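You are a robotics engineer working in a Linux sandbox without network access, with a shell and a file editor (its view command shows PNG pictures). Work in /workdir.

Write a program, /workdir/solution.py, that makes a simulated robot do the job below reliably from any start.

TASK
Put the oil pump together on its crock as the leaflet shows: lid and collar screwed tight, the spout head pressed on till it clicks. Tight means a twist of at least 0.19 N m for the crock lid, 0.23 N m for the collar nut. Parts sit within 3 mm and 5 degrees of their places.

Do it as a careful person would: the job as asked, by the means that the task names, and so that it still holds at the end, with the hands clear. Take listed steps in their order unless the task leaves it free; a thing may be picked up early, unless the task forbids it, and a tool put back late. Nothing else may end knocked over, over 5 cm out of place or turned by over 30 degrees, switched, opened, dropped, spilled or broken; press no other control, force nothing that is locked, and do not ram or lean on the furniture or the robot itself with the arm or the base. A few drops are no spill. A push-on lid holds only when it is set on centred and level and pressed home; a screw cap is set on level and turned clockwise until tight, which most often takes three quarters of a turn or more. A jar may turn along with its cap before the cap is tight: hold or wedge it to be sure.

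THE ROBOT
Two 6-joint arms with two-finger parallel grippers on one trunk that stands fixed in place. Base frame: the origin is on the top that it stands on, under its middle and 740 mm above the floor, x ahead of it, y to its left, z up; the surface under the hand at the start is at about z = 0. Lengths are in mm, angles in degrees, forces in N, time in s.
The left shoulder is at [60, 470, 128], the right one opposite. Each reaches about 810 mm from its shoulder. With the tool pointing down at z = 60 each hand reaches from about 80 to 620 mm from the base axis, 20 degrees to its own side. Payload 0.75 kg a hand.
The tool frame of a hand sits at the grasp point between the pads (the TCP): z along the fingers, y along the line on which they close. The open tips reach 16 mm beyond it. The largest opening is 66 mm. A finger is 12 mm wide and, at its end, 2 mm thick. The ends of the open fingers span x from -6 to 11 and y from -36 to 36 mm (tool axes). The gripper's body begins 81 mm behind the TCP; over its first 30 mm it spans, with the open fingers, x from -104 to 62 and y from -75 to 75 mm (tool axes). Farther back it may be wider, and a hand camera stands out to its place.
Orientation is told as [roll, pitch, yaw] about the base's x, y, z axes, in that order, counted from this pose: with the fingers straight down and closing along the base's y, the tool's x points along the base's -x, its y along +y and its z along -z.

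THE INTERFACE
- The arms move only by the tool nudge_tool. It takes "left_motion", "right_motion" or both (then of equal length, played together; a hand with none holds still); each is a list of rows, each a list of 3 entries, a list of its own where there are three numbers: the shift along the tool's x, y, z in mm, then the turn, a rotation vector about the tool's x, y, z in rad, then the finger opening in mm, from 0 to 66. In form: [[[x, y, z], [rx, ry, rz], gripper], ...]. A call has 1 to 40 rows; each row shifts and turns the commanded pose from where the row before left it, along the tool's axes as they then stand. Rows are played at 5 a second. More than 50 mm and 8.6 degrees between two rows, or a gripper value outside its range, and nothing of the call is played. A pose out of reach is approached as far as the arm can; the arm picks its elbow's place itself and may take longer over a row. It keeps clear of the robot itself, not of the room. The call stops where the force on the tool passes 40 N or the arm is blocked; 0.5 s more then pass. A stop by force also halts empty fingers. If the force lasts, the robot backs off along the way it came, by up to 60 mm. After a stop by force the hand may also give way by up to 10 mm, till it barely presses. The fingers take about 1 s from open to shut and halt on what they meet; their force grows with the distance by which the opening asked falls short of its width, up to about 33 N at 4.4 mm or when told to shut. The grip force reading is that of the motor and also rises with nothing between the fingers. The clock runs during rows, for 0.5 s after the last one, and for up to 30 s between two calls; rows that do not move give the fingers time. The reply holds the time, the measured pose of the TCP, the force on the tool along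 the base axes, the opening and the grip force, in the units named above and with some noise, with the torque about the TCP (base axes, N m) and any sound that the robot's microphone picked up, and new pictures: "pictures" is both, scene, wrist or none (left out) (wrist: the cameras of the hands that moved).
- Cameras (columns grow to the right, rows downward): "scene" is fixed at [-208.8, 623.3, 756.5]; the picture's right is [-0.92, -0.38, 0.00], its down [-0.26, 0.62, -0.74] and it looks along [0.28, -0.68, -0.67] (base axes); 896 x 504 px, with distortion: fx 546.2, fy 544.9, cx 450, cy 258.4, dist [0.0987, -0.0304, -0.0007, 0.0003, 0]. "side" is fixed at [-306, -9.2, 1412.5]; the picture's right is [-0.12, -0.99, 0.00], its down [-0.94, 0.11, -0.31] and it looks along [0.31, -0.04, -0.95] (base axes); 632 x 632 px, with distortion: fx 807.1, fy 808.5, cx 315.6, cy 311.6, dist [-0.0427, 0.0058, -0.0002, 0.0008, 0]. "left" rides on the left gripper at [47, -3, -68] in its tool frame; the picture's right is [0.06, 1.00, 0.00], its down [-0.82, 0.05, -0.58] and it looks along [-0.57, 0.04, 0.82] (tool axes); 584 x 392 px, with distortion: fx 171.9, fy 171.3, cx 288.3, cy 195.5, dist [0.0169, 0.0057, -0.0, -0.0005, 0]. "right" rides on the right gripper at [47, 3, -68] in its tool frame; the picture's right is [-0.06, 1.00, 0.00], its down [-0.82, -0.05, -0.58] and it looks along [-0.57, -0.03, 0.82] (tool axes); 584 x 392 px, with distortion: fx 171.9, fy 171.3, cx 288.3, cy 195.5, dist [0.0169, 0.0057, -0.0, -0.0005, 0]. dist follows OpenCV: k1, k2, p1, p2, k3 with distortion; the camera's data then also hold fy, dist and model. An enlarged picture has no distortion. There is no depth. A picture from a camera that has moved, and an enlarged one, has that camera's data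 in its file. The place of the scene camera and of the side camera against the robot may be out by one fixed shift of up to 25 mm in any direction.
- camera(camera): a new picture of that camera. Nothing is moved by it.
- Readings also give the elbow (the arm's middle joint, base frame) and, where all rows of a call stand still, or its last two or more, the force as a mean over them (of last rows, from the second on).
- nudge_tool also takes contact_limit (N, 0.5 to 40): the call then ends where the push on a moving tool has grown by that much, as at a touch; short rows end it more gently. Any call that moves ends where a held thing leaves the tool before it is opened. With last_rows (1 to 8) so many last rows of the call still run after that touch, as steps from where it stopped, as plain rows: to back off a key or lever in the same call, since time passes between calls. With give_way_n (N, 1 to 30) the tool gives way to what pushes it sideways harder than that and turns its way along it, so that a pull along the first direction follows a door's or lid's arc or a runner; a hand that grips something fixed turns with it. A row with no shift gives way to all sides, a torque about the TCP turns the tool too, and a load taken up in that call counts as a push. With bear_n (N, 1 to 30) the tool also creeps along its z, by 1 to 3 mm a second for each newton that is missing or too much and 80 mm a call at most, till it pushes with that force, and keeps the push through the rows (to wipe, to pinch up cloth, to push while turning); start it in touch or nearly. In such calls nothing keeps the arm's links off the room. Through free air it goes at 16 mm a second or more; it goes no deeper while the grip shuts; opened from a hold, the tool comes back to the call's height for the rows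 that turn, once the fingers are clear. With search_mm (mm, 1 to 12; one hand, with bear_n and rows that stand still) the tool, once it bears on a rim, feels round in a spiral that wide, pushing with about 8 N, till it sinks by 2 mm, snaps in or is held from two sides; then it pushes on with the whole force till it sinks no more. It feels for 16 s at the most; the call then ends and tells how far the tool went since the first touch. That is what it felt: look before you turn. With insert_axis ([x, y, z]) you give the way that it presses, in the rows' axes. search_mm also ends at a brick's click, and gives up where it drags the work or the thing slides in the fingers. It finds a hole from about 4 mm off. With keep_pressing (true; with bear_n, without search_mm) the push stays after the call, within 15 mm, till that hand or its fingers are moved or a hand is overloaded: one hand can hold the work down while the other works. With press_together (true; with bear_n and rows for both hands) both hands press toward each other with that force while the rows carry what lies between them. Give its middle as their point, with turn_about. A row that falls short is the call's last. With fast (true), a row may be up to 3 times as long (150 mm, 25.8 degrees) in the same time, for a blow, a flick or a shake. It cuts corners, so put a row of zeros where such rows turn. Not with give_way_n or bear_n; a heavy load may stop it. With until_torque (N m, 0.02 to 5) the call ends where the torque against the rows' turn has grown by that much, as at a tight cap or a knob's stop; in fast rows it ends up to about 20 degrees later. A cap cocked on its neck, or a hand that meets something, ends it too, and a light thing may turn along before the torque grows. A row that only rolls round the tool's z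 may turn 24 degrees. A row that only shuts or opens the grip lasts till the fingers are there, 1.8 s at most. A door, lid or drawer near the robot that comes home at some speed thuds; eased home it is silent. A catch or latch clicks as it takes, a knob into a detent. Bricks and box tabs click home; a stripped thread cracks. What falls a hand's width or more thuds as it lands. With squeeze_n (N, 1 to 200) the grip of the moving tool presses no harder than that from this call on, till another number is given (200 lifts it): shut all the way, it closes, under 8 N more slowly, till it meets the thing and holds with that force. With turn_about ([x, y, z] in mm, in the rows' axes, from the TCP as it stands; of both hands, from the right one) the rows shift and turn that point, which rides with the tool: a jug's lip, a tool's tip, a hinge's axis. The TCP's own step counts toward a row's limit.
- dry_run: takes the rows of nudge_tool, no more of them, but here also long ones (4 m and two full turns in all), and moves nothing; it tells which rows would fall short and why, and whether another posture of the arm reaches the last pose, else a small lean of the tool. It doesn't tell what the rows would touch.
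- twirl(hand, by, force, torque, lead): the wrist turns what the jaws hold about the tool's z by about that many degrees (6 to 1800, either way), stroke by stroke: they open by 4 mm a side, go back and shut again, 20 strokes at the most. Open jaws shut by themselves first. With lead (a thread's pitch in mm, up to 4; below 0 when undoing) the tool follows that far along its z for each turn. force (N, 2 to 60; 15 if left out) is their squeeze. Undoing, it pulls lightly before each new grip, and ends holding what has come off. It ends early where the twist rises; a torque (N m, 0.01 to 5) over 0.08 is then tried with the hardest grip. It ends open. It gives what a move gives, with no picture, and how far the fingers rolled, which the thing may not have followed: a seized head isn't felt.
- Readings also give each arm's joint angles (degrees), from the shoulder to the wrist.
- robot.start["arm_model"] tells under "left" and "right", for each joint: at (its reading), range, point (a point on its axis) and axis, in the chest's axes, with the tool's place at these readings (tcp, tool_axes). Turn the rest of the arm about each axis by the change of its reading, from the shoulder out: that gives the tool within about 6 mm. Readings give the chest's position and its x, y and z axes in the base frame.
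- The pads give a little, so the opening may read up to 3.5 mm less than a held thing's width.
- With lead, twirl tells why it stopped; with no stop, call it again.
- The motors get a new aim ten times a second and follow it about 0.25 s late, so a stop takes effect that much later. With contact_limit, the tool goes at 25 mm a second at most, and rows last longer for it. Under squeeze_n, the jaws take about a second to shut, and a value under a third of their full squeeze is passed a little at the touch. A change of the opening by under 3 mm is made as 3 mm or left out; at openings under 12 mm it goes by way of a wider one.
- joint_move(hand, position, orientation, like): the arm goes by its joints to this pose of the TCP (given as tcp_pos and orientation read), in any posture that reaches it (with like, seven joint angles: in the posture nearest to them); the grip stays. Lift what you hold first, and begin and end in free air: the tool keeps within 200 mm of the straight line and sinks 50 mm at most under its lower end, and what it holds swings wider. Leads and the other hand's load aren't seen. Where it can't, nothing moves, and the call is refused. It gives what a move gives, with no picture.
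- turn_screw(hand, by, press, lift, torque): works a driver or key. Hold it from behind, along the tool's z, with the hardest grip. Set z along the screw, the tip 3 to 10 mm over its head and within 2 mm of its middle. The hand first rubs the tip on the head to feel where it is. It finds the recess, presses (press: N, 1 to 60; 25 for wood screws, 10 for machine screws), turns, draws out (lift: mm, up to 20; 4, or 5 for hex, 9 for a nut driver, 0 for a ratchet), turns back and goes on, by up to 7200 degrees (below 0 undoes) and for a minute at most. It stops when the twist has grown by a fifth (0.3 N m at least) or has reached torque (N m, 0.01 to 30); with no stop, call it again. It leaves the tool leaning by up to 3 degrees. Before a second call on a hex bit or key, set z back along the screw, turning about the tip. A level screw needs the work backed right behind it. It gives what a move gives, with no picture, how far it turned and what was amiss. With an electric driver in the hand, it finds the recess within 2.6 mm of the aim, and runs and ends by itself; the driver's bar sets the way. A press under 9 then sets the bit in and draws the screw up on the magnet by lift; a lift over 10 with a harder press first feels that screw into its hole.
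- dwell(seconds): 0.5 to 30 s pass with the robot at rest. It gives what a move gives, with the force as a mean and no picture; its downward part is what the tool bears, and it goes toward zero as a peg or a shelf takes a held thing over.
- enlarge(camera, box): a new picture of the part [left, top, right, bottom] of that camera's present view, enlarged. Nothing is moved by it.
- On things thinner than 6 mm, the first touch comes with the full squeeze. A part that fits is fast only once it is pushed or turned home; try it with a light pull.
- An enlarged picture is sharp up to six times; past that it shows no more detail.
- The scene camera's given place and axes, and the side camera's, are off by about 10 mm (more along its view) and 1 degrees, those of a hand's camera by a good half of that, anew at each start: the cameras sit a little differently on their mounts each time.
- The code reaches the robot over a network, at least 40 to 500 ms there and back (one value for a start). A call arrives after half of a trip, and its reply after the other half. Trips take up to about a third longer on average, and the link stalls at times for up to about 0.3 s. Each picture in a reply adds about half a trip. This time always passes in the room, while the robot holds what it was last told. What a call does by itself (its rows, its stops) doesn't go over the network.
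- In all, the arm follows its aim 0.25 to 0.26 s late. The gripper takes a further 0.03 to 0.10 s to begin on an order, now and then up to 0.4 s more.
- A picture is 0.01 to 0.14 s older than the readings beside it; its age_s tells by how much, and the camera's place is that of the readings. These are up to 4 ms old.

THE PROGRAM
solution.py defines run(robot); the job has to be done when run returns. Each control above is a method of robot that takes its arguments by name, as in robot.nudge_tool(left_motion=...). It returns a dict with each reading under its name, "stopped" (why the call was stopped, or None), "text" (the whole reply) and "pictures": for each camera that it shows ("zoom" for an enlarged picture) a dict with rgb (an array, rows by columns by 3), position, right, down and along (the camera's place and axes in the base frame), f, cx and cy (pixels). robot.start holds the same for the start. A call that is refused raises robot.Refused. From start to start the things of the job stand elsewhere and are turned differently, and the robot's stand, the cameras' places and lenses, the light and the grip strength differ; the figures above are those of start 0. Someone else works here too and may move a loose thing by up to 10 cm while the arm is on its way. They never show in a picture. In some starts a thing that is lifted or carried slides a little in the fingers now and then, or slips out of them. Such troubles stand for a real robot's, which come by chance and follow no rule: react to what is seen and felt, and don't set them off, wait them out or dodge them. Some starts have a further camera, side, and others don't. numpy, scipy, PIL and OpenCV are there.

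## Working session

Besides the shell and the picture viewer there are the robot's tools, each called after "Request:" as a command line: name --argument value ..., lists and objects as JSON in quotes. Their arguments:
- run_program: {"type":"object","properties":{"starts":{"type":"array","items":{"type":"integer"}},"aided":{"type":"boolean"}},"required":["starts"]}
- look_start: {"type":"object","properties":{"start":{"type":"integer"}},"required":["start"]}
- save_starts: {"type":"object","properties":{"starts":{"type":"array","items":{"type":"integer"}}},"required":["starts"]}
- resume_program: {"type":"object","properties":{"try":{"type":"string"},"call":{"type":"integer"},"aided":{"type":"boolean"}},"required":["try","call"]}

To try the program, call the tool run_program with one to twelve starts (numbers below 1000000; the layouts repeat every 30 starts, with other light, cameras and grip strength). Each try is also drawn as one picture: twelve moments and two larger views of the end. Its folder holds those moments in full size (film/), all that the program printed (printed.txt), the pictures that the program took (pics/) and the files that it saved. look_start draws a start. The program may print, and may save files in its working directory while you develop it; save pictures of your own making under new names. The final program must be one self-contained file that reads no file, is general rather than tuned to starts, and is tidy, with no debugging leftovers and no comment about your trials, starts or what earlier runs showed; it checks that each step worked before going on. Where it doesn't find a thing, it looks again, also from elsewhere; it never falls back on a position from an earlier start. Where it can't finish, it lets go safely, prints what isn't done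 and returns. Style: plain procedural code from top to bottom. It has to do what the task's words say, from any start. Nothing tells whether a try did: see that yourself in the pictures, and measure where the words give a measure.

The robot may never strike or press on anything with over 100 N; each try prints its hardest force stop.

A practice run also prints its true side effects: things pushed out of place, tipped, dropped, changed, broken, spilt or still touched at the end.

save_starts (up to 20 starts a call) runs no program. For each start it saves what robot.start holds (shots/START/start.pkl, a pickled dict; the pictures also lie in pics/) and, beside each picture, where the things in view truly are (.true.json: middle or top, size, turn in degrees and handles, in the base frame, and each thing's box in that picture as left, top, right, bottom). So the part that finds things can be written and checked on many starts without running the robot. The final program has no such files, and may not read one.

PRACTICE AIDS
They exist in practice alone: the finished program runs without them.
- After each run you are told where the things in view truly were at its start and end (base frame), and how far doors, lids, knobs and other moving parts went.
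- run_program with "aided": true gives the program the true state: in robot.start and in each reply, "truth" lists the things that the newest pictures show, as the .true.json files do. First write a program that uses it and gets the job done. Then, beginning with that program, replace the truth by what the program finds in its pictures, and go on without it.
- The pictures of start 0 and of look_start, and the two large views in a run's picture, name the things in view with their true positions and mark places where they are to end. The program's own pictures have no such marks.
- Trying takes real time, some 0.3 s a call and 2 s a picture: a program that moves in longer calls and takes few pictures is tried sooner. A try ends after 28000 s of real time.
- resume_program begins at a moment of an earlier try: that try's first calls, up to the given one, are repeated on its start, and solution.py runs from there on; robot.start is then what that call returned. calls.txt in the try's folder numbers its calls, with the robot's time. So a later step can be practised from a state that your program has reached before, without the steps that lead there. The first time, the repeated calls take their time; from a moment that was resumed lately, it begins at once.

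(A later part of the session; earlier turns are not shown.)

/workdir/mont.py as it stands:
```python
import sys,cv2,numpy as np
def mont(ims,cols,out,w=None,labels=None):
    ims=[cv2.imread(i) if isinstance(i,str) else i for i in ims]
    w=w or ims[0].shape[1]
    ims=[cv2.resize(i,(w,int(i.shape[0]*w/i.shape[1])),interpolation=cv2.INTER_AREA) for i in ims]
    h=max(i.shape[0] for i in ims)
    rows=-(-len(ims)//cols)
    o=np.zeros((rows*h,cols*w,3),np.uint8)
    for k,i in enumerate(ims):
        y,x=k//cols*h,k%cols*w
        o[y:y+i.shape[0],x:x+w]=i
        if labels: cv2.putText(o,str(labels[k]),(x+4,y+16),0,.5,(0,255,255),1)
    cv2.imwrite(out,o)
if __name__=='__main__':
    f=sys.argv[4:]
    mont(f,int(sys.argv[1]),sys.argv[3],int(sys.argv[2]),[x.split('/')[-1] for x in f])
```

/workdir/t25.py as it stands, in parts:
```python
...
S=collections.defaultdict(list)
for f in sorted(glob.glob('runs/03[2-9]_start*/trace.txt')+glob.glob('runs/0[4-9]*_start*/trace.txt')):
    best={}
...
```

```bash
cd /workdir; cat dev.py; cat pl.py pics.py res.py
```

```text
import sys,pickle,time,os,traceback
sys.path.insert(0,'/workdir')
import lib
from lib import *
from mont import mont
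np.set_printoptions(suppress=True,linewidth=220,precision=1,legacy='1.25')
NAMES={'crock lid':'lid','collar nut':'collar','spout head':'spout','pump barrel':'barrel','valve ball':'ball','pump spring':'spring','piston rod':'rod','stoneware crock':'crock','blue drying board':'blue','green drying board':'green'}
LOG=open('trace.txt','w') if '/runs/' in os.getcwd() else sys.stdout
N=[0]; SPY=[False]; Q=[False]; BEST={}
def log(*a): print('[%d]'%N[0],*a,file=LOG,flush=True)
def short(r): return ' | '.join(l for l in r['text'].split('\n') if not l.startswith(('left_','right_','chest','clock','truth','left joints allow','right joints allow')))[:400]
class Spy:
    def __init__(s,robot):
        s.robot=robot; s.start=robot.start; s.Refused=robot.Refused; s.T={}; s.eat(robot.start); s.scene=(robot.start.get('pictures') or {}).get('scene'); s.seen=set()
    def eat(s,r):
        for t in r.get('truth',[]) or []: s.T[NAMES.get(t['name'],t['name'])]=t
    def __getattr__(s,n):
        f=getattr(s.robot,n)
        def g(**k):
            r=f(**k); N[0]+=1; s.eat(r); s.last=r
            if n=='nudge_tool':
                t=short(r)
                if r['stopped'] or any(x in t for x in('heard','short','reach','clear')): log('   !!',r['stopped'],t)
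            return r
        return g
def keep(world,name):
    spy=world['robot']; pickle.dump(({k:v for k,v in world.items() if k!='robot'},spy.T,spy.scene,N[0]),open(name+'.pkl','wb')); log('KEPT',name)
def again(robot,path):
    w,T,scene,N[0]=pickle.load(open(path,'rb')); w.setdefault('clicked',False); w['tried']=[t if isinstance(t,tuple) else (t,4) for t in w['tried']]; spy=Spy(robot); spy.T={**T,**spy.T}; spy.scene=scene; w['robot']=spy
    if 'left_tcp_pos' in robot.start:
        for a in w['arms'].values(): note_readings(a,robot.start)
    return w
def draw(v,items,gamma=.7):
    im=(255*(v['rgb']/255)**gamma).astype(np.uint8)[...,::-1].copy()
    for n,pose in items:
        A=inverse(eye_pose(v))@pose; eye=inverse(A)[:3,3]
        P=outline(SHAPES[n],eye,max(.5,7*np.linalg.norm(eye)/v['focal'][0]))[0]; L=carry(A,P)
        for u in project(v,L[L[:,2]>10]):
            if np.abs(u).max()<5000: cv2.circle(im,tuple(np.round(u*16).astype(int)),12,(255,0,255),-1,cv2.LINE_AA,4)
    return im
def peek(w,at,z=4):
    spy=w['robot']; v=make_view(spy.scene); u=project(v,carry(inverse(v['given']),np.array(at,float))); W,H=896/z,504/z
    x,y=np.clip(u[0]-W/2,0,896-W),np.clip(u[1]-H/2,0,504-H)
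    r=spy.enlarge(camera='scene',box=[int(x),int(y),int(x+W),int(y+H)]); os.makedirs('s',exist_ok=True); cv2.imwrite('s/%04d.jpg'%N[0],r['pictures']['zoom']['rgb'][...,::-1])
def tr(w,*names):
    for n in names:
        t=w['robot'].T.get(n)
        if t: log('  truth',n,t['centre'],'yaw',t['yaw'],'tilt',t['tilt'],t['foot_top_z'],{k:v for k,v in t.items() if k not in('name','centre','yaw','tilt','foot_top_z','size','box')})
def hook(name):
    def deco(f):
        old=getattr(lib,name); new=lambda *a,**k:f(old,*a,**k); setattr(lib,name,new); globals()[name]=new
    return deco
def hooks():
    os.makedirs('s',exist_ok=True); os.makedirs('views',exist_ok=True); PL=open('plays.pkl','wb')
    @hook('look')
    def _(old,w,arm,box):
        v=old(w,arm,box); v['n']=N[0]; v['items']={}
        pickle.dump((dict(v,rgb=None,maps={}),v['rgb'],dict(w['things']),list(w['stack'])),open('views/%04d.pkl'%N[0],'wb')); return v
    @hook('refit')
    def _(old,views,parts,about,dev,reaches,hiders=()):
        c,s=old(views,parts,about,dev,reaches,hiders)
        if len(views)==1:
            v=views[0]; key=(v['n'],parts[-1][0],len(parts))
            if s<BEST.get(key,0):
                if not Q[0]: log('  (fit)',key[1],step_of(inverse(about)@c@about),'%.2f'%s)
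                return c,s
            BEST[key]=s; v['items'].update({n:c@p for n,p in parts}); im=draw(v,v['items'].items()); cv2.putText(im,str(v['n']),(4,16),0,.5,(0,0,255),1); cv2.imwrite('s/%04d.jpg'%v['n'],im)
            log('  fit','+'.join(n for n,p in parts),step_of(inverse(about)@c@about),'%.2f'%s,'at',(c@parts[-1][1])[:3,3])
        return c,s
    @hook('fit_resting')
    def _(old,w,views,name,pose,reaches):
        s,p=old(w,views,name,pose,reaches)
        if len(views)<=3: log('  score',name,len(views),'%.2f'%s,p[:3,3],'tilt %.0f'%angle(p[:3,2],UP),'sunk %.1f'%(100*misplaced(w,name,p)))
        return s,p
    @hook('fit_coil')
    def _(old,w,v,near):
        s,p=old(w,v,near); log('  coil %.2f'%s,centre_of('spring',p),'tilt %.0f yaw %.0f'%(angle(p[:3,2],UP),bearing(p[:3,2])))
        if s>.6: cv2.imwrite('s/%04dc.jpg'%v['n'],draw(v,[('spring',p)]))
        return s,p
    @hook('plan_grasp')
    def _(old,w,arm,name,d):
        t=time.process_time(); o=old(w,arm,name,d)
        if 'tool' not in o: log('plan',name,arm['name'],'NONE'); return o
        log('plan',name,arm['name'],'price %.1f'%o['price'],o['route'],'depth %.0f'%carry(o['held'],o['height']*UP)[2],'lean %.0f'%angle(o['held'][:3,2],-UP),'tilt %.0f'%angle(o['tool'][:3,2],-UP),o['height'],o['opening'],reading_for(arm,o['tool']),'%.1fs'%(time.process_time()-t)); return o
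    J=[]
    @hook('jog')
    def _(old,w,arm,change):
        r=old(w,arm,change); J.append((true_tool(arm),arm['force'].copy())); return r
    @hook('settle')
    def _(old,w,arm,goal,held,across,along):
        J.clear(); m=miss(arm,goal,held)
        try: old(w,arm,goal,held,across,along)
        finally: log('  settle',len(J),m[3:],'->',miss(arm,goal,held))
    @hook('glide')
    def _(old,w,arm,begin,end,held,stride):
        J.clear(); ok=old(w,arm,begin,end,held,stride); way=end[:3,3]-begin[:3,3]; n=max(1,int(np.ceil(np.linalg.norm(way)/stride))); lag=[];lat=[]
        for k,(T,F) in enumerate(J[:n]):
            d=begin[:3,3]+way*(k+1)/n-(T@held)[:3,3]; lag.append(d@unit(way)); lat.append(np.linalg.norm(d-lag[-1]*unit(way)))
        log('  glide',ok,'%.0f->%.0f now %.1f'%(begin[2,3],end[2,3],(true_tool(arm)@held)[2,3]),'lag',np.array(lag),'lat %.1f'%max(lat),'Fz',[int(F[2]) for T,F in J]); return ok
    @hook('set_grip')
    def _(old,w,arm,opening,*a):
        old(w,arm,opening,*a); log('  grip',opening,'->',arm['width'],w['robot'].last[arm['name']+'_grasp_force'])
    @hook('screw')
    def _(old,w,arm,deg,**k):
        j=arm['joints'][5]; t,s=old(w,arm,deg,**k); log('  screw %.1f did %.1f twist %.2f'%(deg,j-arm['joints'][5],t),true_tool(arm)[:3,3],'F',arm['force'],'Tq',np.round(w['robot'].last[arm['name']+'_torque'],2).tolist())
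        if SPY[0] and 'truth' in w['robot'].last:
            w['robot'].eat(w['robot'].robot.camera(camera=arm['name'])); N[0]+=1; T=w['robot'].T; log('     yaws',*['%s %s'%(n,T[n]['yaw']) for n in('crock','lid','collar') if n in T],T['crock']['centre'][:2])
        return t,s
    @hook('mount')
    def _(old,w,name):
        keep(w,'w_%s_%d'%(name,N[0])); log('=====',name)
        try: old(w,name)
        except Exception as e: log('  EXC',repr(e)); raise
        finally: tr(w,name,'crock')
    @hook('is_on_stack')
    def _(old,w,arm,name):
        Q[0]=name=='spout'; r=old(w,arm,name); Q[0]=False; log('  on_stack',name,r,off_seat(w,name)); tr(w,name); return r
    @hook('sign_in_barrel')
    def _(old,w,arm,name):
        r=old(w,arm,name); log('  bore %s %.2f'%(name,r)); return r
    @hook('lift_off')
    def _(old,w,arm,h):
        z=true_tool(arm)[2,3]; old(w,arm,h); log('  lift_off',h,'from %.1f by %.1f'%(z,true_tool(arm)[2,3]-z))
    @hook('share_found')
    def _(old,s):
        r=old(s)
        if len(s)>30: log('  calibration support %.2f'%r)
        return r
    @hook('play')
    def _(old,w,rows,**k):
        b={h:(w['arms'][h]['joints'].copy(),w['arms'][h]['read'].copy(),w['arms'][h]['lag'].copy()) for h in rows}
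        r=old(w,rows,**k)
        pickle.dump((N[0],rows,k,b,{h:(w['arms'][h]['joints'].copy(),w['arms'][h]['read'].copy(),w['arms'][h]['force'].copy()) for h in rows},r['stopped']),PL); PL.flush()
        if 'bear_n' in k and not any(any(x[1]) for x in list(rows.values())[0]):
            a=w['arms'][list(rows)[0]]; log('  bear',k['bear_n'],true_tool(a)[:3,3],a['force'],w['clicked'])
        return r
    @hook('new_world')
    def _(old,robot):
        w=old(robot); w['robot']=Spy(robot); return w
from dev import *
run,a,b=sys.argv[1],int(sys.argv[2]),int(sys.argv[3]); f=open(f'runs/{run}/plays.pkl','rb')
while True:
    try: n,rows,k,before,after,st=pickle.load(f)
    except EOFError: break
    if a<=n<=b:
        for h in rows: print(n,h,len(rows[h]),k,'row0',np.array(rows[h][0][0]),np.degrees(rows[h][0][1]),'| J',after[h][0],'P',after[h][1][:3,3],'F',after[h][2],st)
import sys,cv2
from mont import mont
ims=[]; run=None
for a in sys.argv[2:]:
    if '_' in a: run=a; continue
    ims.append(cv2.resize(cv2.imread('runs/%s/s/%04d.jpg'%(run,int(a))),(584,392)))
c=int(sys.argv[1]); mont(ims,c,'v/a.png',min(584,1760//c))
import sys
# usage: python res.py STEPS run/w_file ...   (STEPS: how many steps to go on for)
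open('/workdir/solution.py','w').write('''import sys; sys.path.insert(0,'/workdir')
import dev, lib
from dev import *
FILES=%r
def run(robot):
    def gap(f):
        w=pickle.load(open('/workdir/runs/'+f+'.pkl','rb'))[0]
        return sum(np.linalg.norm(a['read'][:3,3]+a['bias']-robot.start[h+'_tcp_pos']) for h,a in w['arms'].items())
    f=min(FILES,key=gap); print(f,'%%.1f'%%gap(f)); hooks(); w=again(robot,'/workdir/runs/'+f+'.pkl')
    names=list(lib.STEPS); names=names[names.index(f.split('_')[-2]):][:%d]
    try:
        for n in names:
            if not lib.persist(w,lib.mount,n): print('FAILED',n); break
        lib.persist(w,lib.retire)
    except Exception: log(traceback.format_exc()); print(traceback.format_exc()[-900:])
'''%(sys.argv[2:],int(sys.argv[1])))
```

```bash
cd /workdir; ls runs/037_start77/s | awk '$1>="0260"' | head -20; cat raw.py; python raw.py 3 037_start77 263 266 282 291; cp v/a.png v/b.png; python raw.py 3 037_start92 417 419 422 432 440 450 472 507 511
```

```text
0261.jpg
0263.jpg
0263c.jpg
0266.jpg
0266c.jpg
0282.jpg
0283.jpg
0291.jpg
0291c.jpg
0294.jpg
0294c.jpg
0297.jpg
0297c.jpg
0300.jpg
0300c.jpg
0303.jpg
0303c.jpg
import sys,cv2,pickle,numpy as np
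from mont import mont
ims=[]; run=None
for a in sys.argv[2:]:
    if '_' in a: run=a; continue
    rgb=pickle.load(open('runs/%s/views/%04d.pkl'%(run,int(a)),'rb'))[1]
    im=cv2.resize(rgb[...,::-1].copy(),(584,392)); cv2.putText(im,a,(4,16),0,.5,(0,0,255),1); ims.append(im)
c=int(sys.argv[1]); mont(ims,c,'v/a.png',min(584,1760//c))
```

View /workdir/v/b.png

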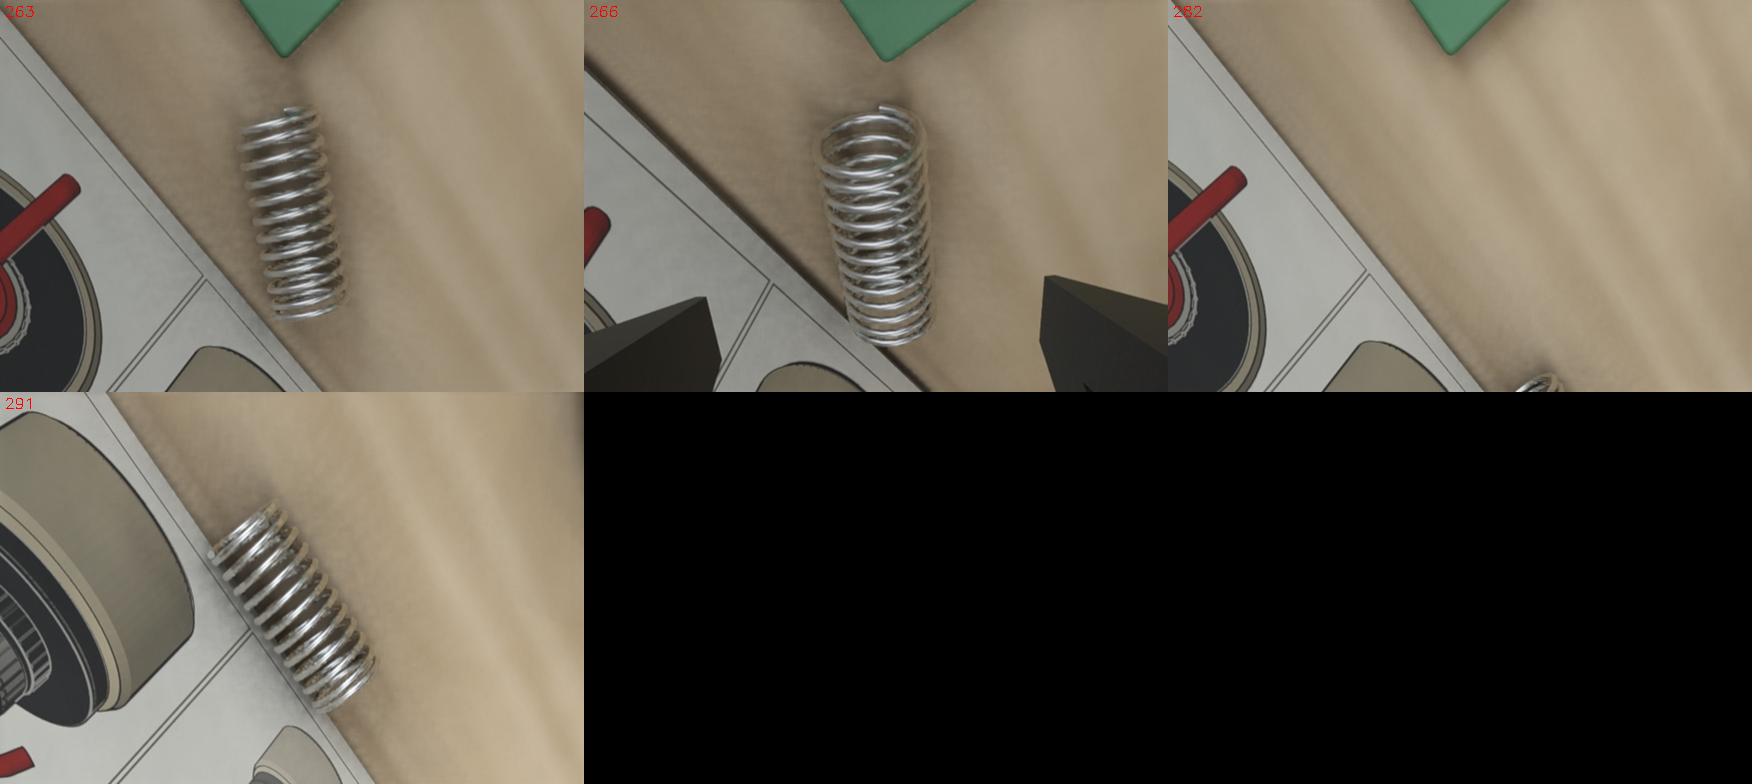

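View /workdir/v/a.png

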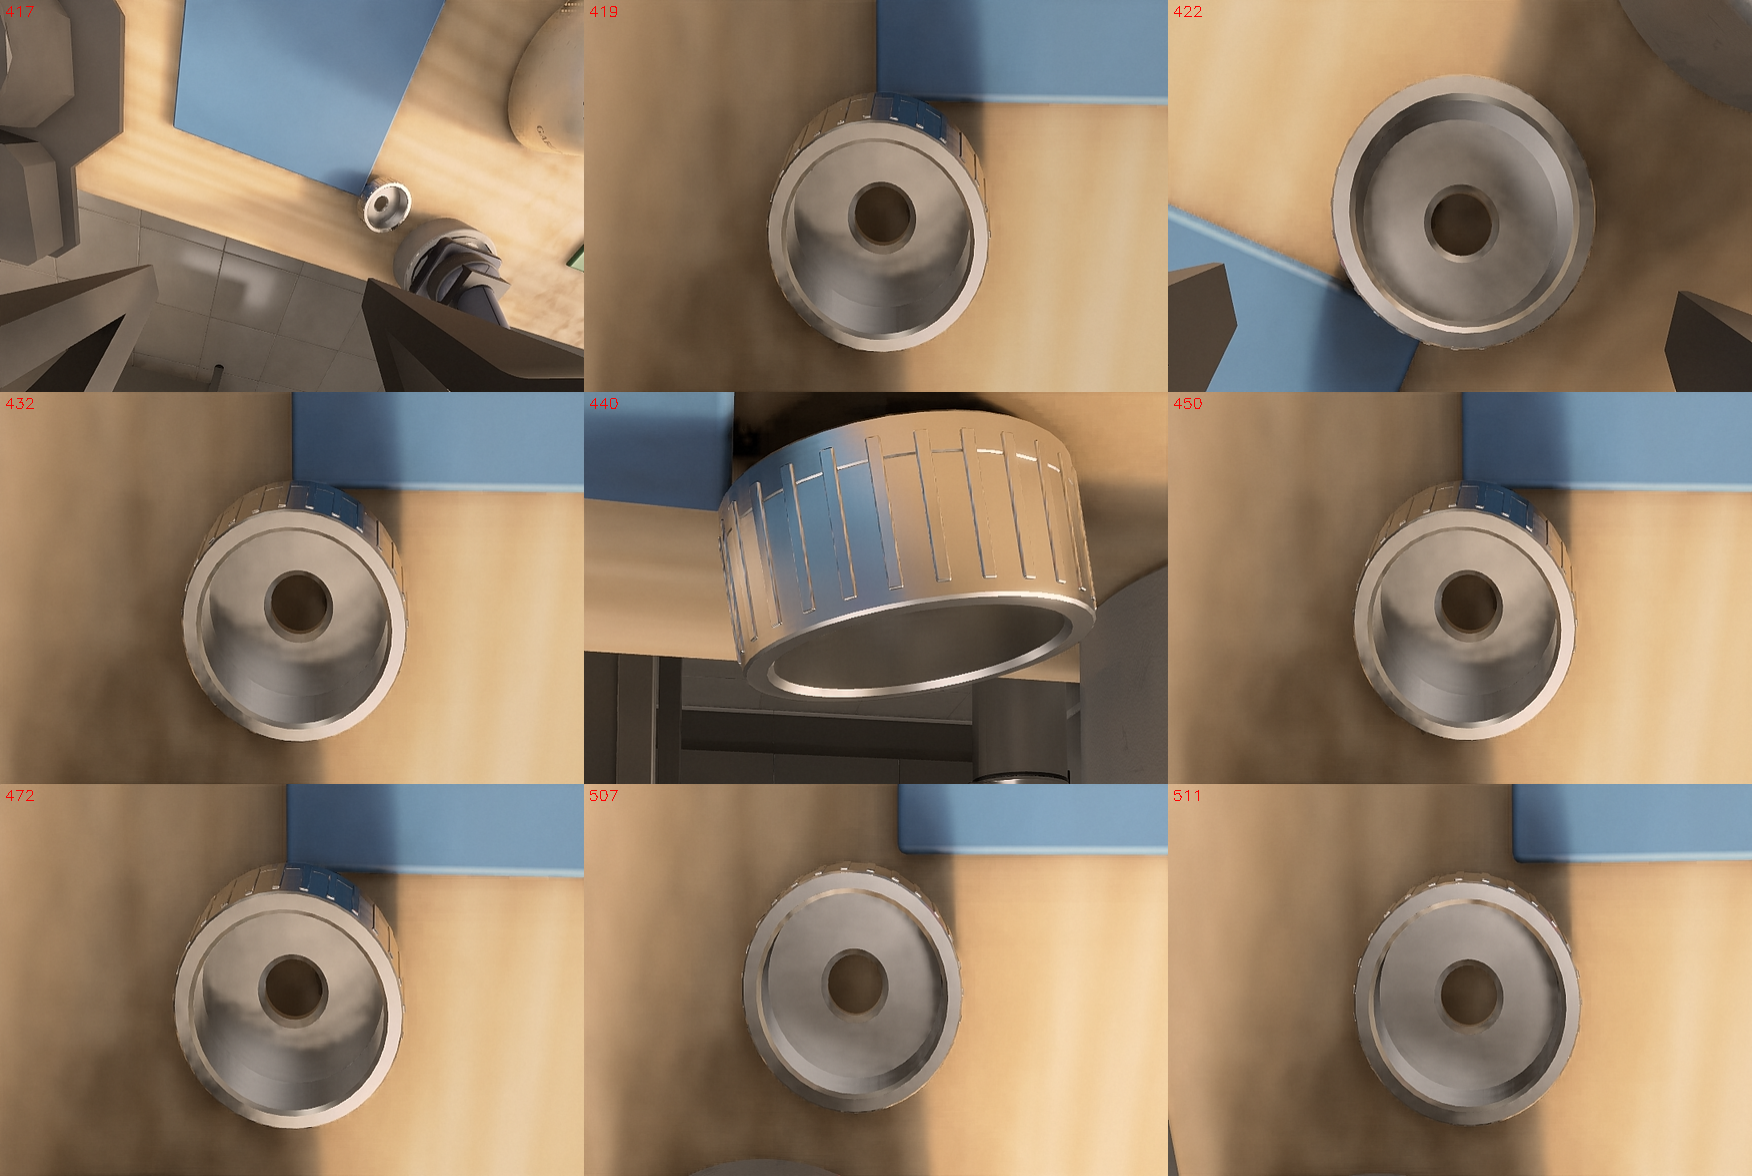

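View /workdir/runs/037_start77/film.png

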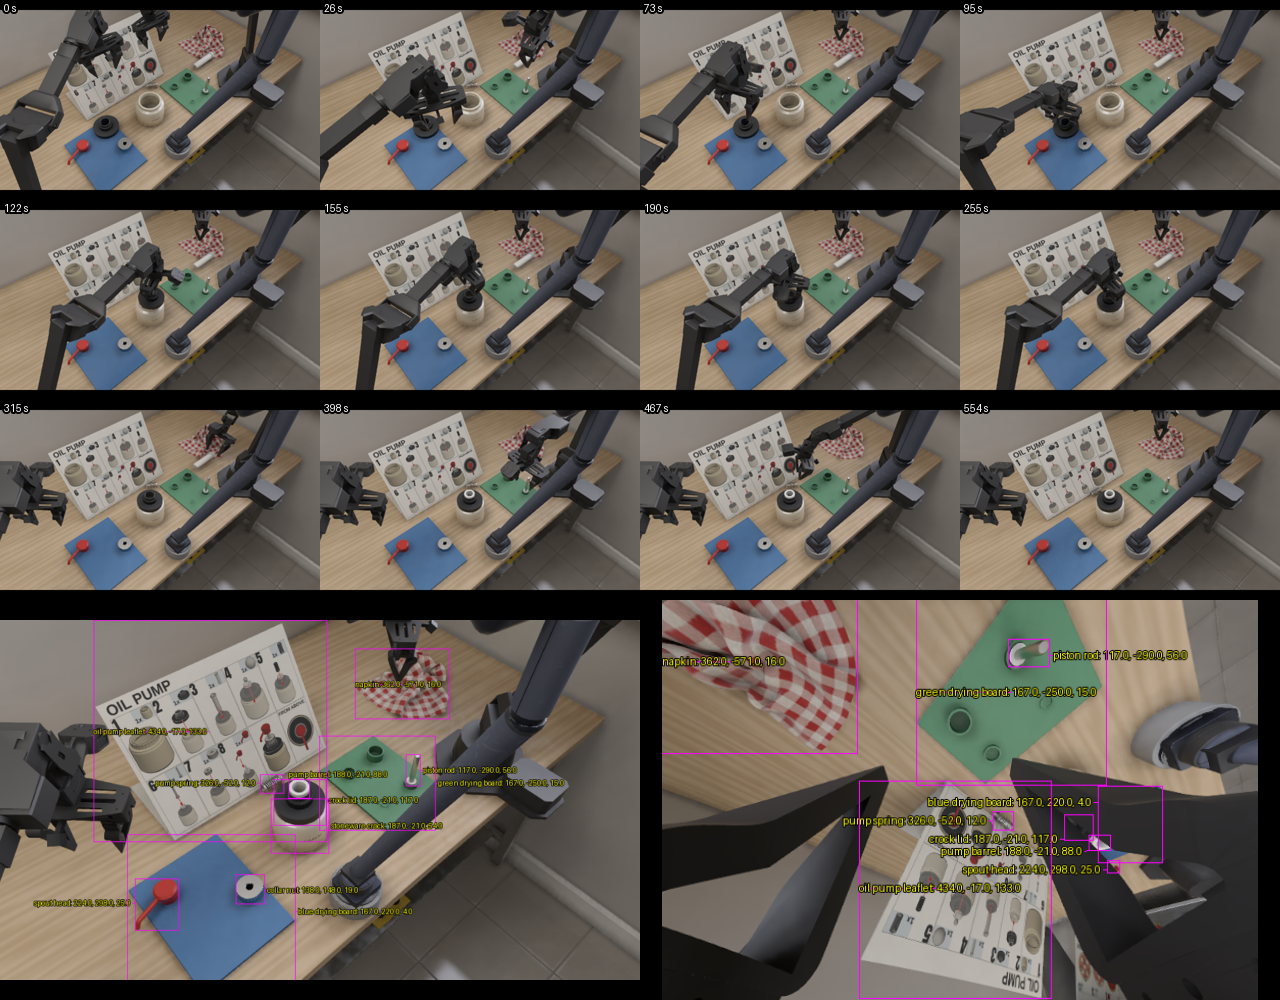

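```bash
cd /workdir; for f in runs/0[23]*/trace.txt; do grep -H -A1 "EXC" $f | grep -v "^--" | cut -c1-170; done | grep -v "no room" | grep -E -A1 "slipped|not close|no longer|has moved" | grep -v "^--" | sed 's/runs\///; s/\/trace.txt//' | head -150; ls runs | cut -d_ -f1 | uniq -c | tail -22
```

```text
026_start3:[349]   EXC Mishap('the fingers did not close on the ball')
026_start3-[349]   truth ball [112.0, -203.0, 17.0] yaw -89.0 tilt 5 [7.0, 27.0] {}
026_start5:[221]   EXC Mishap('the ball is no longer where it was')
026_start5-[221]   truth ball [15.0, -154.0, 9.0] yaw 102.0 tilt 0 [0.0, 18.0] {}
026_start5:[228]   EXC Mishap('the ball is no longer where it was')
026_start5-[228]   truth ball [15.0, -154.0, 9.0] yaw 102.0 tilt 0 [0.0, 18.0] {}
026_start5:[235]   EXC Mishap('the ball is no longer where it was')
026_start5-[235]   truth ball [15.0, -154.0, 9.0] yaw 102.0 tilt 0 [0.0, 18.0] {}
026_start5:[242]   EXC Mishap('the ball is no longer where it was')
026_start5-[242]   truth ball [15.0, -154.0, 9.0] yaw 102.0 tilt 0 [0.0, 18.0] {}
026_start5:[249]   EXC Mishap('the ball is no longer where it was')
026_start5-[249]   truth ball [15.0, -154.0, 9.0] yaw 102.0 tilt 0 [0.0, 18.0] {}
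026_start5:[256]   EXC Mishap('the ball is no longer where it was')
026_start5-[256]   truth ball [15.0, -154.0, 9.0] yaw 102.0 tilt 0 [0.0, 18.0] {}
028_start5:[524]   EXC Mishap('the fingers did not close on the spout')
028_start5-[524]   truth spout [71.0, 262.0, 26.0] yaw -88.0 tilt 4 [6.0, 45.0] {}
028_start5:[556]   EXC Mishap('the spout slipped out of the fingers')
028_start5-[556]   truth spout [415.0, 310.0, 15.0] yaw 82.0 tilt 78 [-19.0, 50.0] {}
031_start5:[686]   EXC Mishap('the spout slipped out of the fingers')
031_start5-[686]   truth spout [103.0, 293.0, 25.0] yaw 39.0 tilt 180 [8.0, 41.0] {}
032_start1:[42]   EXC Mishap('the lid is no longer where it was')
032_start1-[42]   truth lid [202.0, 240.0, 31.0] yaw -90.0 tilt 0 [8.0, 54.0] {}
032_start4:[276]   EXC Mishap('the spring is no longer where it was')
032_start4-[276]   truth spring [13.0, -139.0, 12.0] yaw -99.0 tilt 90 [-4.0, 28.0] {}
032_start4:[283]   EXC Mishap('the spring is no longer where it was')
032_start4-[283]   truth spring [13.0, -139.0, 12.0] yaw -99.0 tilt 90 [-4.0, 28.0] {}
032_start4:[290]   EXC Mishap('the spring is no longer where it was')
032_start4-[290]   truth spring [13.0, -139.0, 12.0] yaw -99.0 tilt 90 [-4.0, 28.0] {}
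032_start4:[309]   EXC Mishap('the fingers did not close on the spring')
032_start4-[309]   truth spring [13.0, -139.0, 12.0] yaw -99.0 tilt 90 [-4.0, 28.0] {}
032_start4:[339]   EXC Mishap('the fingers did not close on the spring')
032_start4-[339]   truth spring [13.0, -139.0, 12.0] yaw -99.0 tilt 90 [-4.0, 28.0] {}
032_start4:[356]   EXC Mishap('the spring is no longer where it was')
032_start4-[356]   truth spring [13.0, -139.0, 12.0] yaw -99.0 tilt 90 [-4.0, 28.0] {}
032_start8:[405]   EXC Mishap('the fingers did not close on the collar')
032_start8-[405]   truth collar [270.0, 57.0, 11.0] yaw 62.0 tilt 0 [0.0, 23.0] {}
033_start0:[389]   EXC Mishap('the fingers did not close on the collar')
033_start0-[389]   truth collar [-18.0, 104.0, 11.0] yaw 83.0 tilt 0 [0.0, 23.0] {}
033_start14:[447]   EXC Mishap('the fingers did not close on the rod')
033_start14-[447]   truth rod [209.0, -21.0, 156.0] yaw -145.0 tilt 39 [111.0, 201.0] {}
033_start2:[451]   EXC Mishap('the collar has moved')
033_start2-[451]   truth collar [23.0, 164.0, 16.0] yaw -150.0 tilt 13 [-2.0, 35.0] {}
033_start9:[267]   EXC Mishap('the spring has moved')
033_start9-[267]   truth spring [16.0, -203.0, 11.0] yaw 98.0 tilt 90 [-5.0, 28.0] {}
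034_start14:[59]   EXC Mishap('the lid slipped out of the fingers')
034_start14-[59]   truth lid [183.0, 142.0, 31.0] yaw 7.0 tilt 0 [8.0, 54.0] {}
034_start19:[42]   EXC Mishap('the lid is no longer where it was')
034_start19-[42]   truth lid [173.0, 225.0, 31.0] yaw -96.0 tilt 0 [8.0, 54.0] {}
034_start36:[471]   EXC Mishap('the collar slipped out of the fingers')
034_start36-[471]   truth collar [97.0, 242.0, 19.0] yaw -65.0 tilt 0 [8.0, 31.0] {}
034_start4:[280]   EXC Mishap('the spring has moved')
034_start4-[280]   truth spring [13.0, -139.0, 12.0] yaw -99.0 tilt 90 [-4.0, 28.0] {}
035_start34:[401]   EXC Mishap('the collar is no longer where it was')
035_start34-[401]   truth collar [112.0, 138.0, 19.0] yaw 173.0 tilt 0 [8.0, 31.0] {}
035_start34:[408]   EXC Mishap('the collar is no longer where it was')
035_start34-[408]   truth collar [112.0, 138.0, 19.0] yaw 173.0 tilt 0 [8.0, 31.0] {}
035_start34:[415]   EXC Mishap('the collar is no longer where it was')
035_start34-[415]   truth collar [112.0, 138.0, 19.0] yaw 173.0 tilt 0 [8.0, 31.0] {}
035_start34:[422]   EXC Mishap('the collar is no longer where it was')
035_start34-[422]   truth collar [112.0, 138.0, 19.0] yaw 173.0 tilt 0 [8.0, 31.0] {}
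035_start44:[294]   EXC Mishap('the spring is no longer where it was')
035_start44-[294]   truth spring [340.0, -269.0, 12.0] yaw 38.0 tilt 90 [-3.0, 27.0] {}
036_start62:[59]   EXC Mishap('the lid slipped out of the fingers')
036_start62-[59]   truth lid [236.0, 114.0, 30.0] yaw -24.0 tilt 9 [-2.0, 63.0] {}
036_start67:[521]   EXC Mishap('the spout is no longer where it was')
036_start67-[521]   truth spout [110.0, 180.0, 25.0] yaw 30.0 tilt 0 [8.0, 41.0] {}
036_start68:[563]   EXC Mishap('the spout is no longer where it was')
036_start68-[563]   truth spout [119.0, 255.0, 25.0] yaw -118.0 tilt 0 [8.0, 41.0] {}
036_start73:[42]   EXC Mishap('the lid is no longer where it was')
036_start73-[42]   truth lid [197.0, 220.0, 31.0] yaw -90.0 tilt 0 [8.0, 54.0] {}
037_start77:[278]   EXC Mishap('the fingers did not close on the spring')
037_start77-[278]   truth spring [326.0, -52.0, 12.0] yaw 0.0 tilt 90 [-2.0, 26.0] {}
037_start92:[409]   EXC Mishap('the collar slipped out of the fingers')
037_start92-[409]   truth collar [38.0, 95.0, 15.0] yaw 121.0 tilt 170 [-2.0, 32.0] {}
037_start92:[422]   EXC Mishap('the collar is no longer where it was')
037_start92-[422]   truth collar [38.0, 95.0, 15.0] yaw 121.0 tilt 170 [-2.0, 33.0] {}
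037_start92:[440]   EXC Mishap('the collar is no longer where it was')
037_start92-[440]   truth collar [38.0, 95.0, 15.0] yaw 121.0 tilt 170 [-2.0, 33.0] {}
037_start92:[497]   EXC Mishap('the collar slipped out of the fingers')
037_start92-[497]   truth collar [26.0, 93.0, 11.0] yaw 144.0 tilt 180 [0.0, 23.0] {}
037_start96:[400]   EXC Mishap('the fingers did not close on the collar')
037_start96-[400]   truth collar [180.0, 217.0, 19.0] yaw -79.0 tilt 0 [8.0, 31.0] {}
      1 016
      1 017
     12 018
      1 019
      1 020
      1 021
      1 022
      2 023
      1 024
      1 025
      4 026
      1 027
      4 028
      1 029
      1 030
      1 031
     12 032
      8 033
     10 034
     10 035
     12 036
     12 037
```

```bash
cd /workdir; awk '/===== spout/{f=1} f' runs/037_start75/trace.txt | grep -v "(fit)" | cut -c1-230 | head -90; grep -n "!!" runs/037_start75/trace.txt | cut -c1-250
```

```text
[529] ===== spout
[531]   fit spout [ 0.   0.   0.  -0.4 -2.6  0. ] 0.86 at [ 19.8 273.6  17.6]
[531]   score spout 1 1.08 [ 19.8 273.7  18.2] tilt 78 sunk 0.7
[531]   score spout 1 1.07 [ 19.8 273.7  18.1] tilt 78 sunk 0.6
[531]   score spout 1 0.58 [-13.  275.7  23.4] tilt 102 sunk 4.1
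[531]   score spout 1 0.59 [-12.3 275.1  21.6] tilt 97 sunk 3.8
[532] plan spout left price 19.9 straight depth 11 lean 36 tilt 45 24.5 66 [130.9  13.8 127.2 -23.1  79.1 -42.4] 1.5s
[534]   fit spout [ 0.   0.  -0.  -1.5  0.4  0.1] 0.93 at [ 18.3 274.1  18.3]
[534]   score spout 1 1.26 [ 17.8 273.7  18.7] tilt 78 sunk 1.4
[534]   score spout 1 1.26 [ 17.8 273.7  18.7] tilt 78 sunk 1.4
[534]   score spout 1 0.70 [-16.5 273.5  21.2] tilt 100 sunk 5.7
[534]   score spout 1 0.72 [ -9.1 277.8  11.1] tilt 107 sunk 18.4
[535]   settle 1 [  3.8   1.5 -13.2] -> [-0.1  0.3 -0.1  0.2  0.1 -3.4]
[541]   glide True 58->36 now 35.0 lag [ 0.2 -0.2  0.7 -0.4  0.5 -0.8] lat 0.8 Fz [4, 4, 3, 4, -3, 1]
[544]   glide True 36->30 now 30.4 lag [0.3 0.8 0.8] lat 1.1 Fz [2, 4, 3]
[544]   settle 0 [-0.1 -0.3 -0.8] -> [ 0.  -0.1  0.2 -0.1 -0.3 -0.8]
[545]   grip 0 -> 42.6 33.1
[549]   glide True 29->53 now 51.5 lag [ 0.8 -0.1 -0.6  1.4] lat 1.4 Fz [-7, -8, -7, -8]
[549]   EXC Mishap('the spout sits badly in the fingers')
[549]   truth spout [-1.0, 306.0, 38.0] yaw -84.0 tilt 90 [5.0, 71.0] {}
[549]   truth crock [202.0, -25.0, 54.0] yaw -107.0 tilt 0 [0.0, 108.0] {}
[554]   glide True 52->82 now 81.9 lag [-0.9  0.  -0.1  0.6 -0.3] lat 0.8 Fz [-8, -7, -7, -7, -7]
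[556]   fit spout [ 1.   1.6 -3.6 -1.9  0.8  3. ] 0.48 at [ 15.5 273.5  61.1]
[556]   fit spout [ 3.4 -3.4 -4.9 -5.   0.6  5.8] 0.54 at [ 16.4 273.9  66.6]
[564]   settle 8 [ -3.4 -17.3   4.2] -> [-1.1  0.  -1.  -0.7 -0.9  0.7]
[568]   glide True 49->25 now 25.0 lag [-0.4  0.6 -0.4  0.4] lat 1.5 Fz [-2, 4, 4, 4]
[573]   glide True 25->15 now 15.8 lag [-0.2  0.2 -0.5 -0.3  1.2] lat 1.5 Fz [5, 3, 4, 2, 8]
[574]   grip 66 -> 66.1 0.0
[579]   glide True 33->63 now 64.3 lag [ 3.1 -0.5 -1.   1.1 -1.3] lat 1.8 Fz [-6, -8, -7, -7, -6]
[579] KEPT w_spout_579
[579] ===== spout
[581]   fit spout [ 0.   0.   0.  -2.  -2.3  0. ] 0.75 at [ 16.  272.8  15.8]
[581]   fit spout [-0.7 -0.1  2.3  0.3  0.5  2.6] 0.78 at [ 16.3 273.9  18.5]
[581]   score spout 1 1.09 [ 16.3 273.9  18.5] tilt 78 sunk 1.1
[581]   score spout 1 1.01 [ 16.5 273.9  17.6] tilt 79 sunk 0.4
[581]   score spout 1 0.59 [-17.1 274.7  18.6] tilt 102 sunk 8.8
[581]   score spout 1 0.63 [-15.9 274.6  15.8] tilt 96 sunk 8.8
[582] plan spout left price 21.9 straight depth 11 lean 60 tilt 24 24.5 66 [116.5   2.4 131.6  -9.6  68.6 121.8] 1.4s
[584]   fit spout [ 0.   0.  -0.   0.5  1.2  0.2] 0.90 at [ 16.7 275.1  18.7]
[584]   score spout 1 1.27 [ 15.6 274.5  20.1] tilt 78 sunk 2.6
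[584]   score spout 1 1.27 [ 15.6 274.5  20.1] tilt 78 sunk 2.6
[584]   score spout 1 0.78 [-14.3 272.3  23.3] tilt 105 sunk 5.3
[584]   score spout 1 0.78 [-14.3 272.3  23.2] tilt 104 sunk 5.3
[585]   settle 1 [ -0.6  -3.7 -17.4] -> [ 0.4  0.3 -0.1 -0.8 -0.4 -5.5]
[591]   glide True 72->43 now 42.6 lag [-0.2 -0.2  0.4  0.3  0.1 -0.3] lat 1.0 Fz [5, 5, 2, 5, 4, 4]
[594]   glide True 43->36 now 35.4 lag [ 0.6 -1.  -0.6] lat 0.8 Fz [4, 5, 3]
[594]   settle 0 [-0.1  0.3  0.6] -> [-0.1 -0.  -0.  -0.1  0.3  0.6]
[595]   grip 0 -> 42.3 32.6
[599]   glide True 35->59 now 59.2 lag [ 1.2 -0.1  0.1  0.1] lat 2.6 Fz [-7, -7, -7, -7]
[601]   settle 1 [ 0.5 -0.3 17.5] -> [-0.2 -0.1 -0.3  1.3 -0.8 -1.2]
[602]   fit spout [-0.3  0.1  0.1  0.4 -0.1  0.6] 0.81 at [181.8 -55.1 215.6]
[602]   fit crock+lid+barrel+rod+collar [-0.  -0.  -0.  -0.9  1.5 -0.3] 0.86 at [201.1 -25.9 132.7]
[602]   fit rod [-0.1  0.   0.  -0.1  0.1 -0.4] 0.82 at [200.1 -26.  106.1]
[609]   settle 7 [17.8 30.6  7.7] -> [-0.1  0.1 -0.2  0.2 -0.4  0.5]
[610]   fit spout [-0.1 -0.  -0.1  0.   0.   0. ] 0.84 at [200.  -24.7 208.2]
[613]   settle 3 [ 0.2 -0.5  0.5] -> [ 0.2  0.  -0.  -0.2  0.3 -0.7]
[619]   glide True 208->193 now 193.1 lag [-0.6  1.7  2.9  0.3  1.7  0.1] lat 1.5 Fz [2, 2, 4, 4, 4, 6]
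[620]   glide True 193->191 now 192.8 lag [2.2] lat 0.3 Fz [7]
[621]   bear 8 [206.3 -17.1 218.3] [ 2.7 -1.6 11.7] False
[622]   bear 11 [206.6 -17.5 217.9] [ 1.2 -0.3 14.1] False
[623]   bear 14 [206.7 -17.5 216.8] [ 4.  -1.2 18.2] False
[624]    !! None heard: snap | stops so far: 1, the hardest at 40 N
[624]   bear 17 [206.9 -17.6 212.5] [ 3.1  0.1 18. ] True
[625]   bear 1 [206.7 -16.7 212.9] [-4.1  3.1  5.6] True
[626]   grip 66 -> 66.1 0.0
[628]   lift_off 35 from 212.9 by 33.2
[630]   fit crock+lid+barrel+rod+collar [ 0.   0.  -0.   1.3 -2.5 -5.1] 0.50 at [201.8 -28.  127.6]
[630]   fit crock+lid+barrel+rod+collar+spout [-0.  -0.1  0.   1.8 -1.8  0.5] 0.67 at [202.1 -27.2 187.1]
[630]   fit spout [-0.2  0.3  2.6  0.9 -1.1  0. ] 0.83 at [201.4 -26.2 187.3]
[630]   fit crock+lid+barrel+rod+collar [-0.   0.   0.   0.2 -0.2  0.1] 0.73 at [202.3 -27.3 133. ]
[630]   on_stack spout True [ 0.2 -0.3  1.2 -1.1  1.3 -0.1]
[630]   truth spout [172.0, -25.0, 202.0] yaw -90.0 tilt 0 [185.0, 218.0] {}
[630]   truth spout [172.0, -25.0, 202.0] yaw -90.0 tilt 0 [185.0, 218.0] {}
[630]   truth crock [202.0, -25.0, 54.0] yaw -107.0 tilt 0 [0.0, 108.0] {}
69:[136]    !! stopped in row 26 (left hand): the torque grew by the amount asked; the commanded pose is now the measured one stopped in row 26 (left hand): the torque grew by the amount asked; the commanded pose is now the measured one
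194:[255]    !! None heard: thud
383:[500]    !! stopped in row 2 (left hand): the force on the tool passed its limit at 40 N (the readings are from after the stop); the commanded pose is now the measured one stops so far: 1, the hardest at 40 N | stopped in row 2 (left hand): the f
411:[520]    !! stopped in row 13 (left hand): the torque grew by the amount asked; the commanded pose is now the measured one stops so far: 1, the hardest at 40 N | stopped in row 13 (left hand): the torque grew by the amount asked; the commanded po
525:[624]    !! None heard: snap | stops so far: 1, the hardest at 40 N
```

```bash
cd /workdir; grep -B12 -A3 "EXC" runs/037_start90/trace.txt | cut -c1-260; echo; grep -B22 -A3 "EXC" runs/037_start96/trace.txt | grep -v "(fit)"| cut -c1-260
```

```text
[379]   score collar 1 1.05 [ 90.7 232.6   8.7] tilt 6 sunk 1.9
[379]   score collar 1 0.81 [ 91.  235.   30.9] tilt 173 sunk 2.4
[379]   score collar 1 0.83 [ 90.8 235.7  31.4] tilt 166 sunk 4.4
[380] plan collar left price 8.6 straight depth 8 lean 0 tilt 6 13 66.0 [ 81.6 -11.6 145.3   1.6  42.2 -24.1] 1.5s
[382]   fit collar [ 0.   0.  -0.  -1.1 -1.2 -0. ] 0.86 at [ 89.6 231.4   8.7]
[382]   fit collar [ 6.5 -0.7  0.   0.2  1.9  2.1] 0.88 at [ 89.9 234.6  10.8]
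[382]   score collar 1 1.05 [ 89.9 234.6  10.8] tilt 0 sunk 2.6
[382]   score collar 1 1.05 [ 89.9 234.6  10.8] tilt 0 sunk 2.6
[382]   score collar 1 0.79 [ 90.1 235.7  33.4] tilt 176 sunk 1.4
[382]   score collar 1 0.68 [ 90.8 240.5  35.6] tilt 164 sunk 0.9
[387]   settle 5 [  6.2   1.2 -15.8] -> [-0.2 -0.9 -0.2  0.2 -0.1 -2.6]
[393]   glide True 72->40 now 40.4 lag [ 1.7 -0.3  0.7 -0.1  0.6  0.6] lat 1.3 Fz [2, 4, 4, 3, 4, 4]
[396]   glide True 40->32 now 31.5 lag [-0.3  0.1 -0.3] lat 1.1 Fz [4, 3, 4]
[399]   settle 3 [ 1.  -0.6  0.3] -> [0.1 0.1 0.2 0.6 0.3 0.4]
[400]   grip 0 -> 0.0 24.1
[400]   EXC Mishap('the fingers did not close on the collar')
[400]   truth collar [180.0, 217.0, 19.0] yaw -79.0 tilt 0 [8.0, 31.0] {}
[400]   truth crock [188.0, -21.0, 54.0] yaw -92.0 tilt 0 [0.0, 108.0] {}
[401]   grip 16.0 -> 15.8 0.1
```

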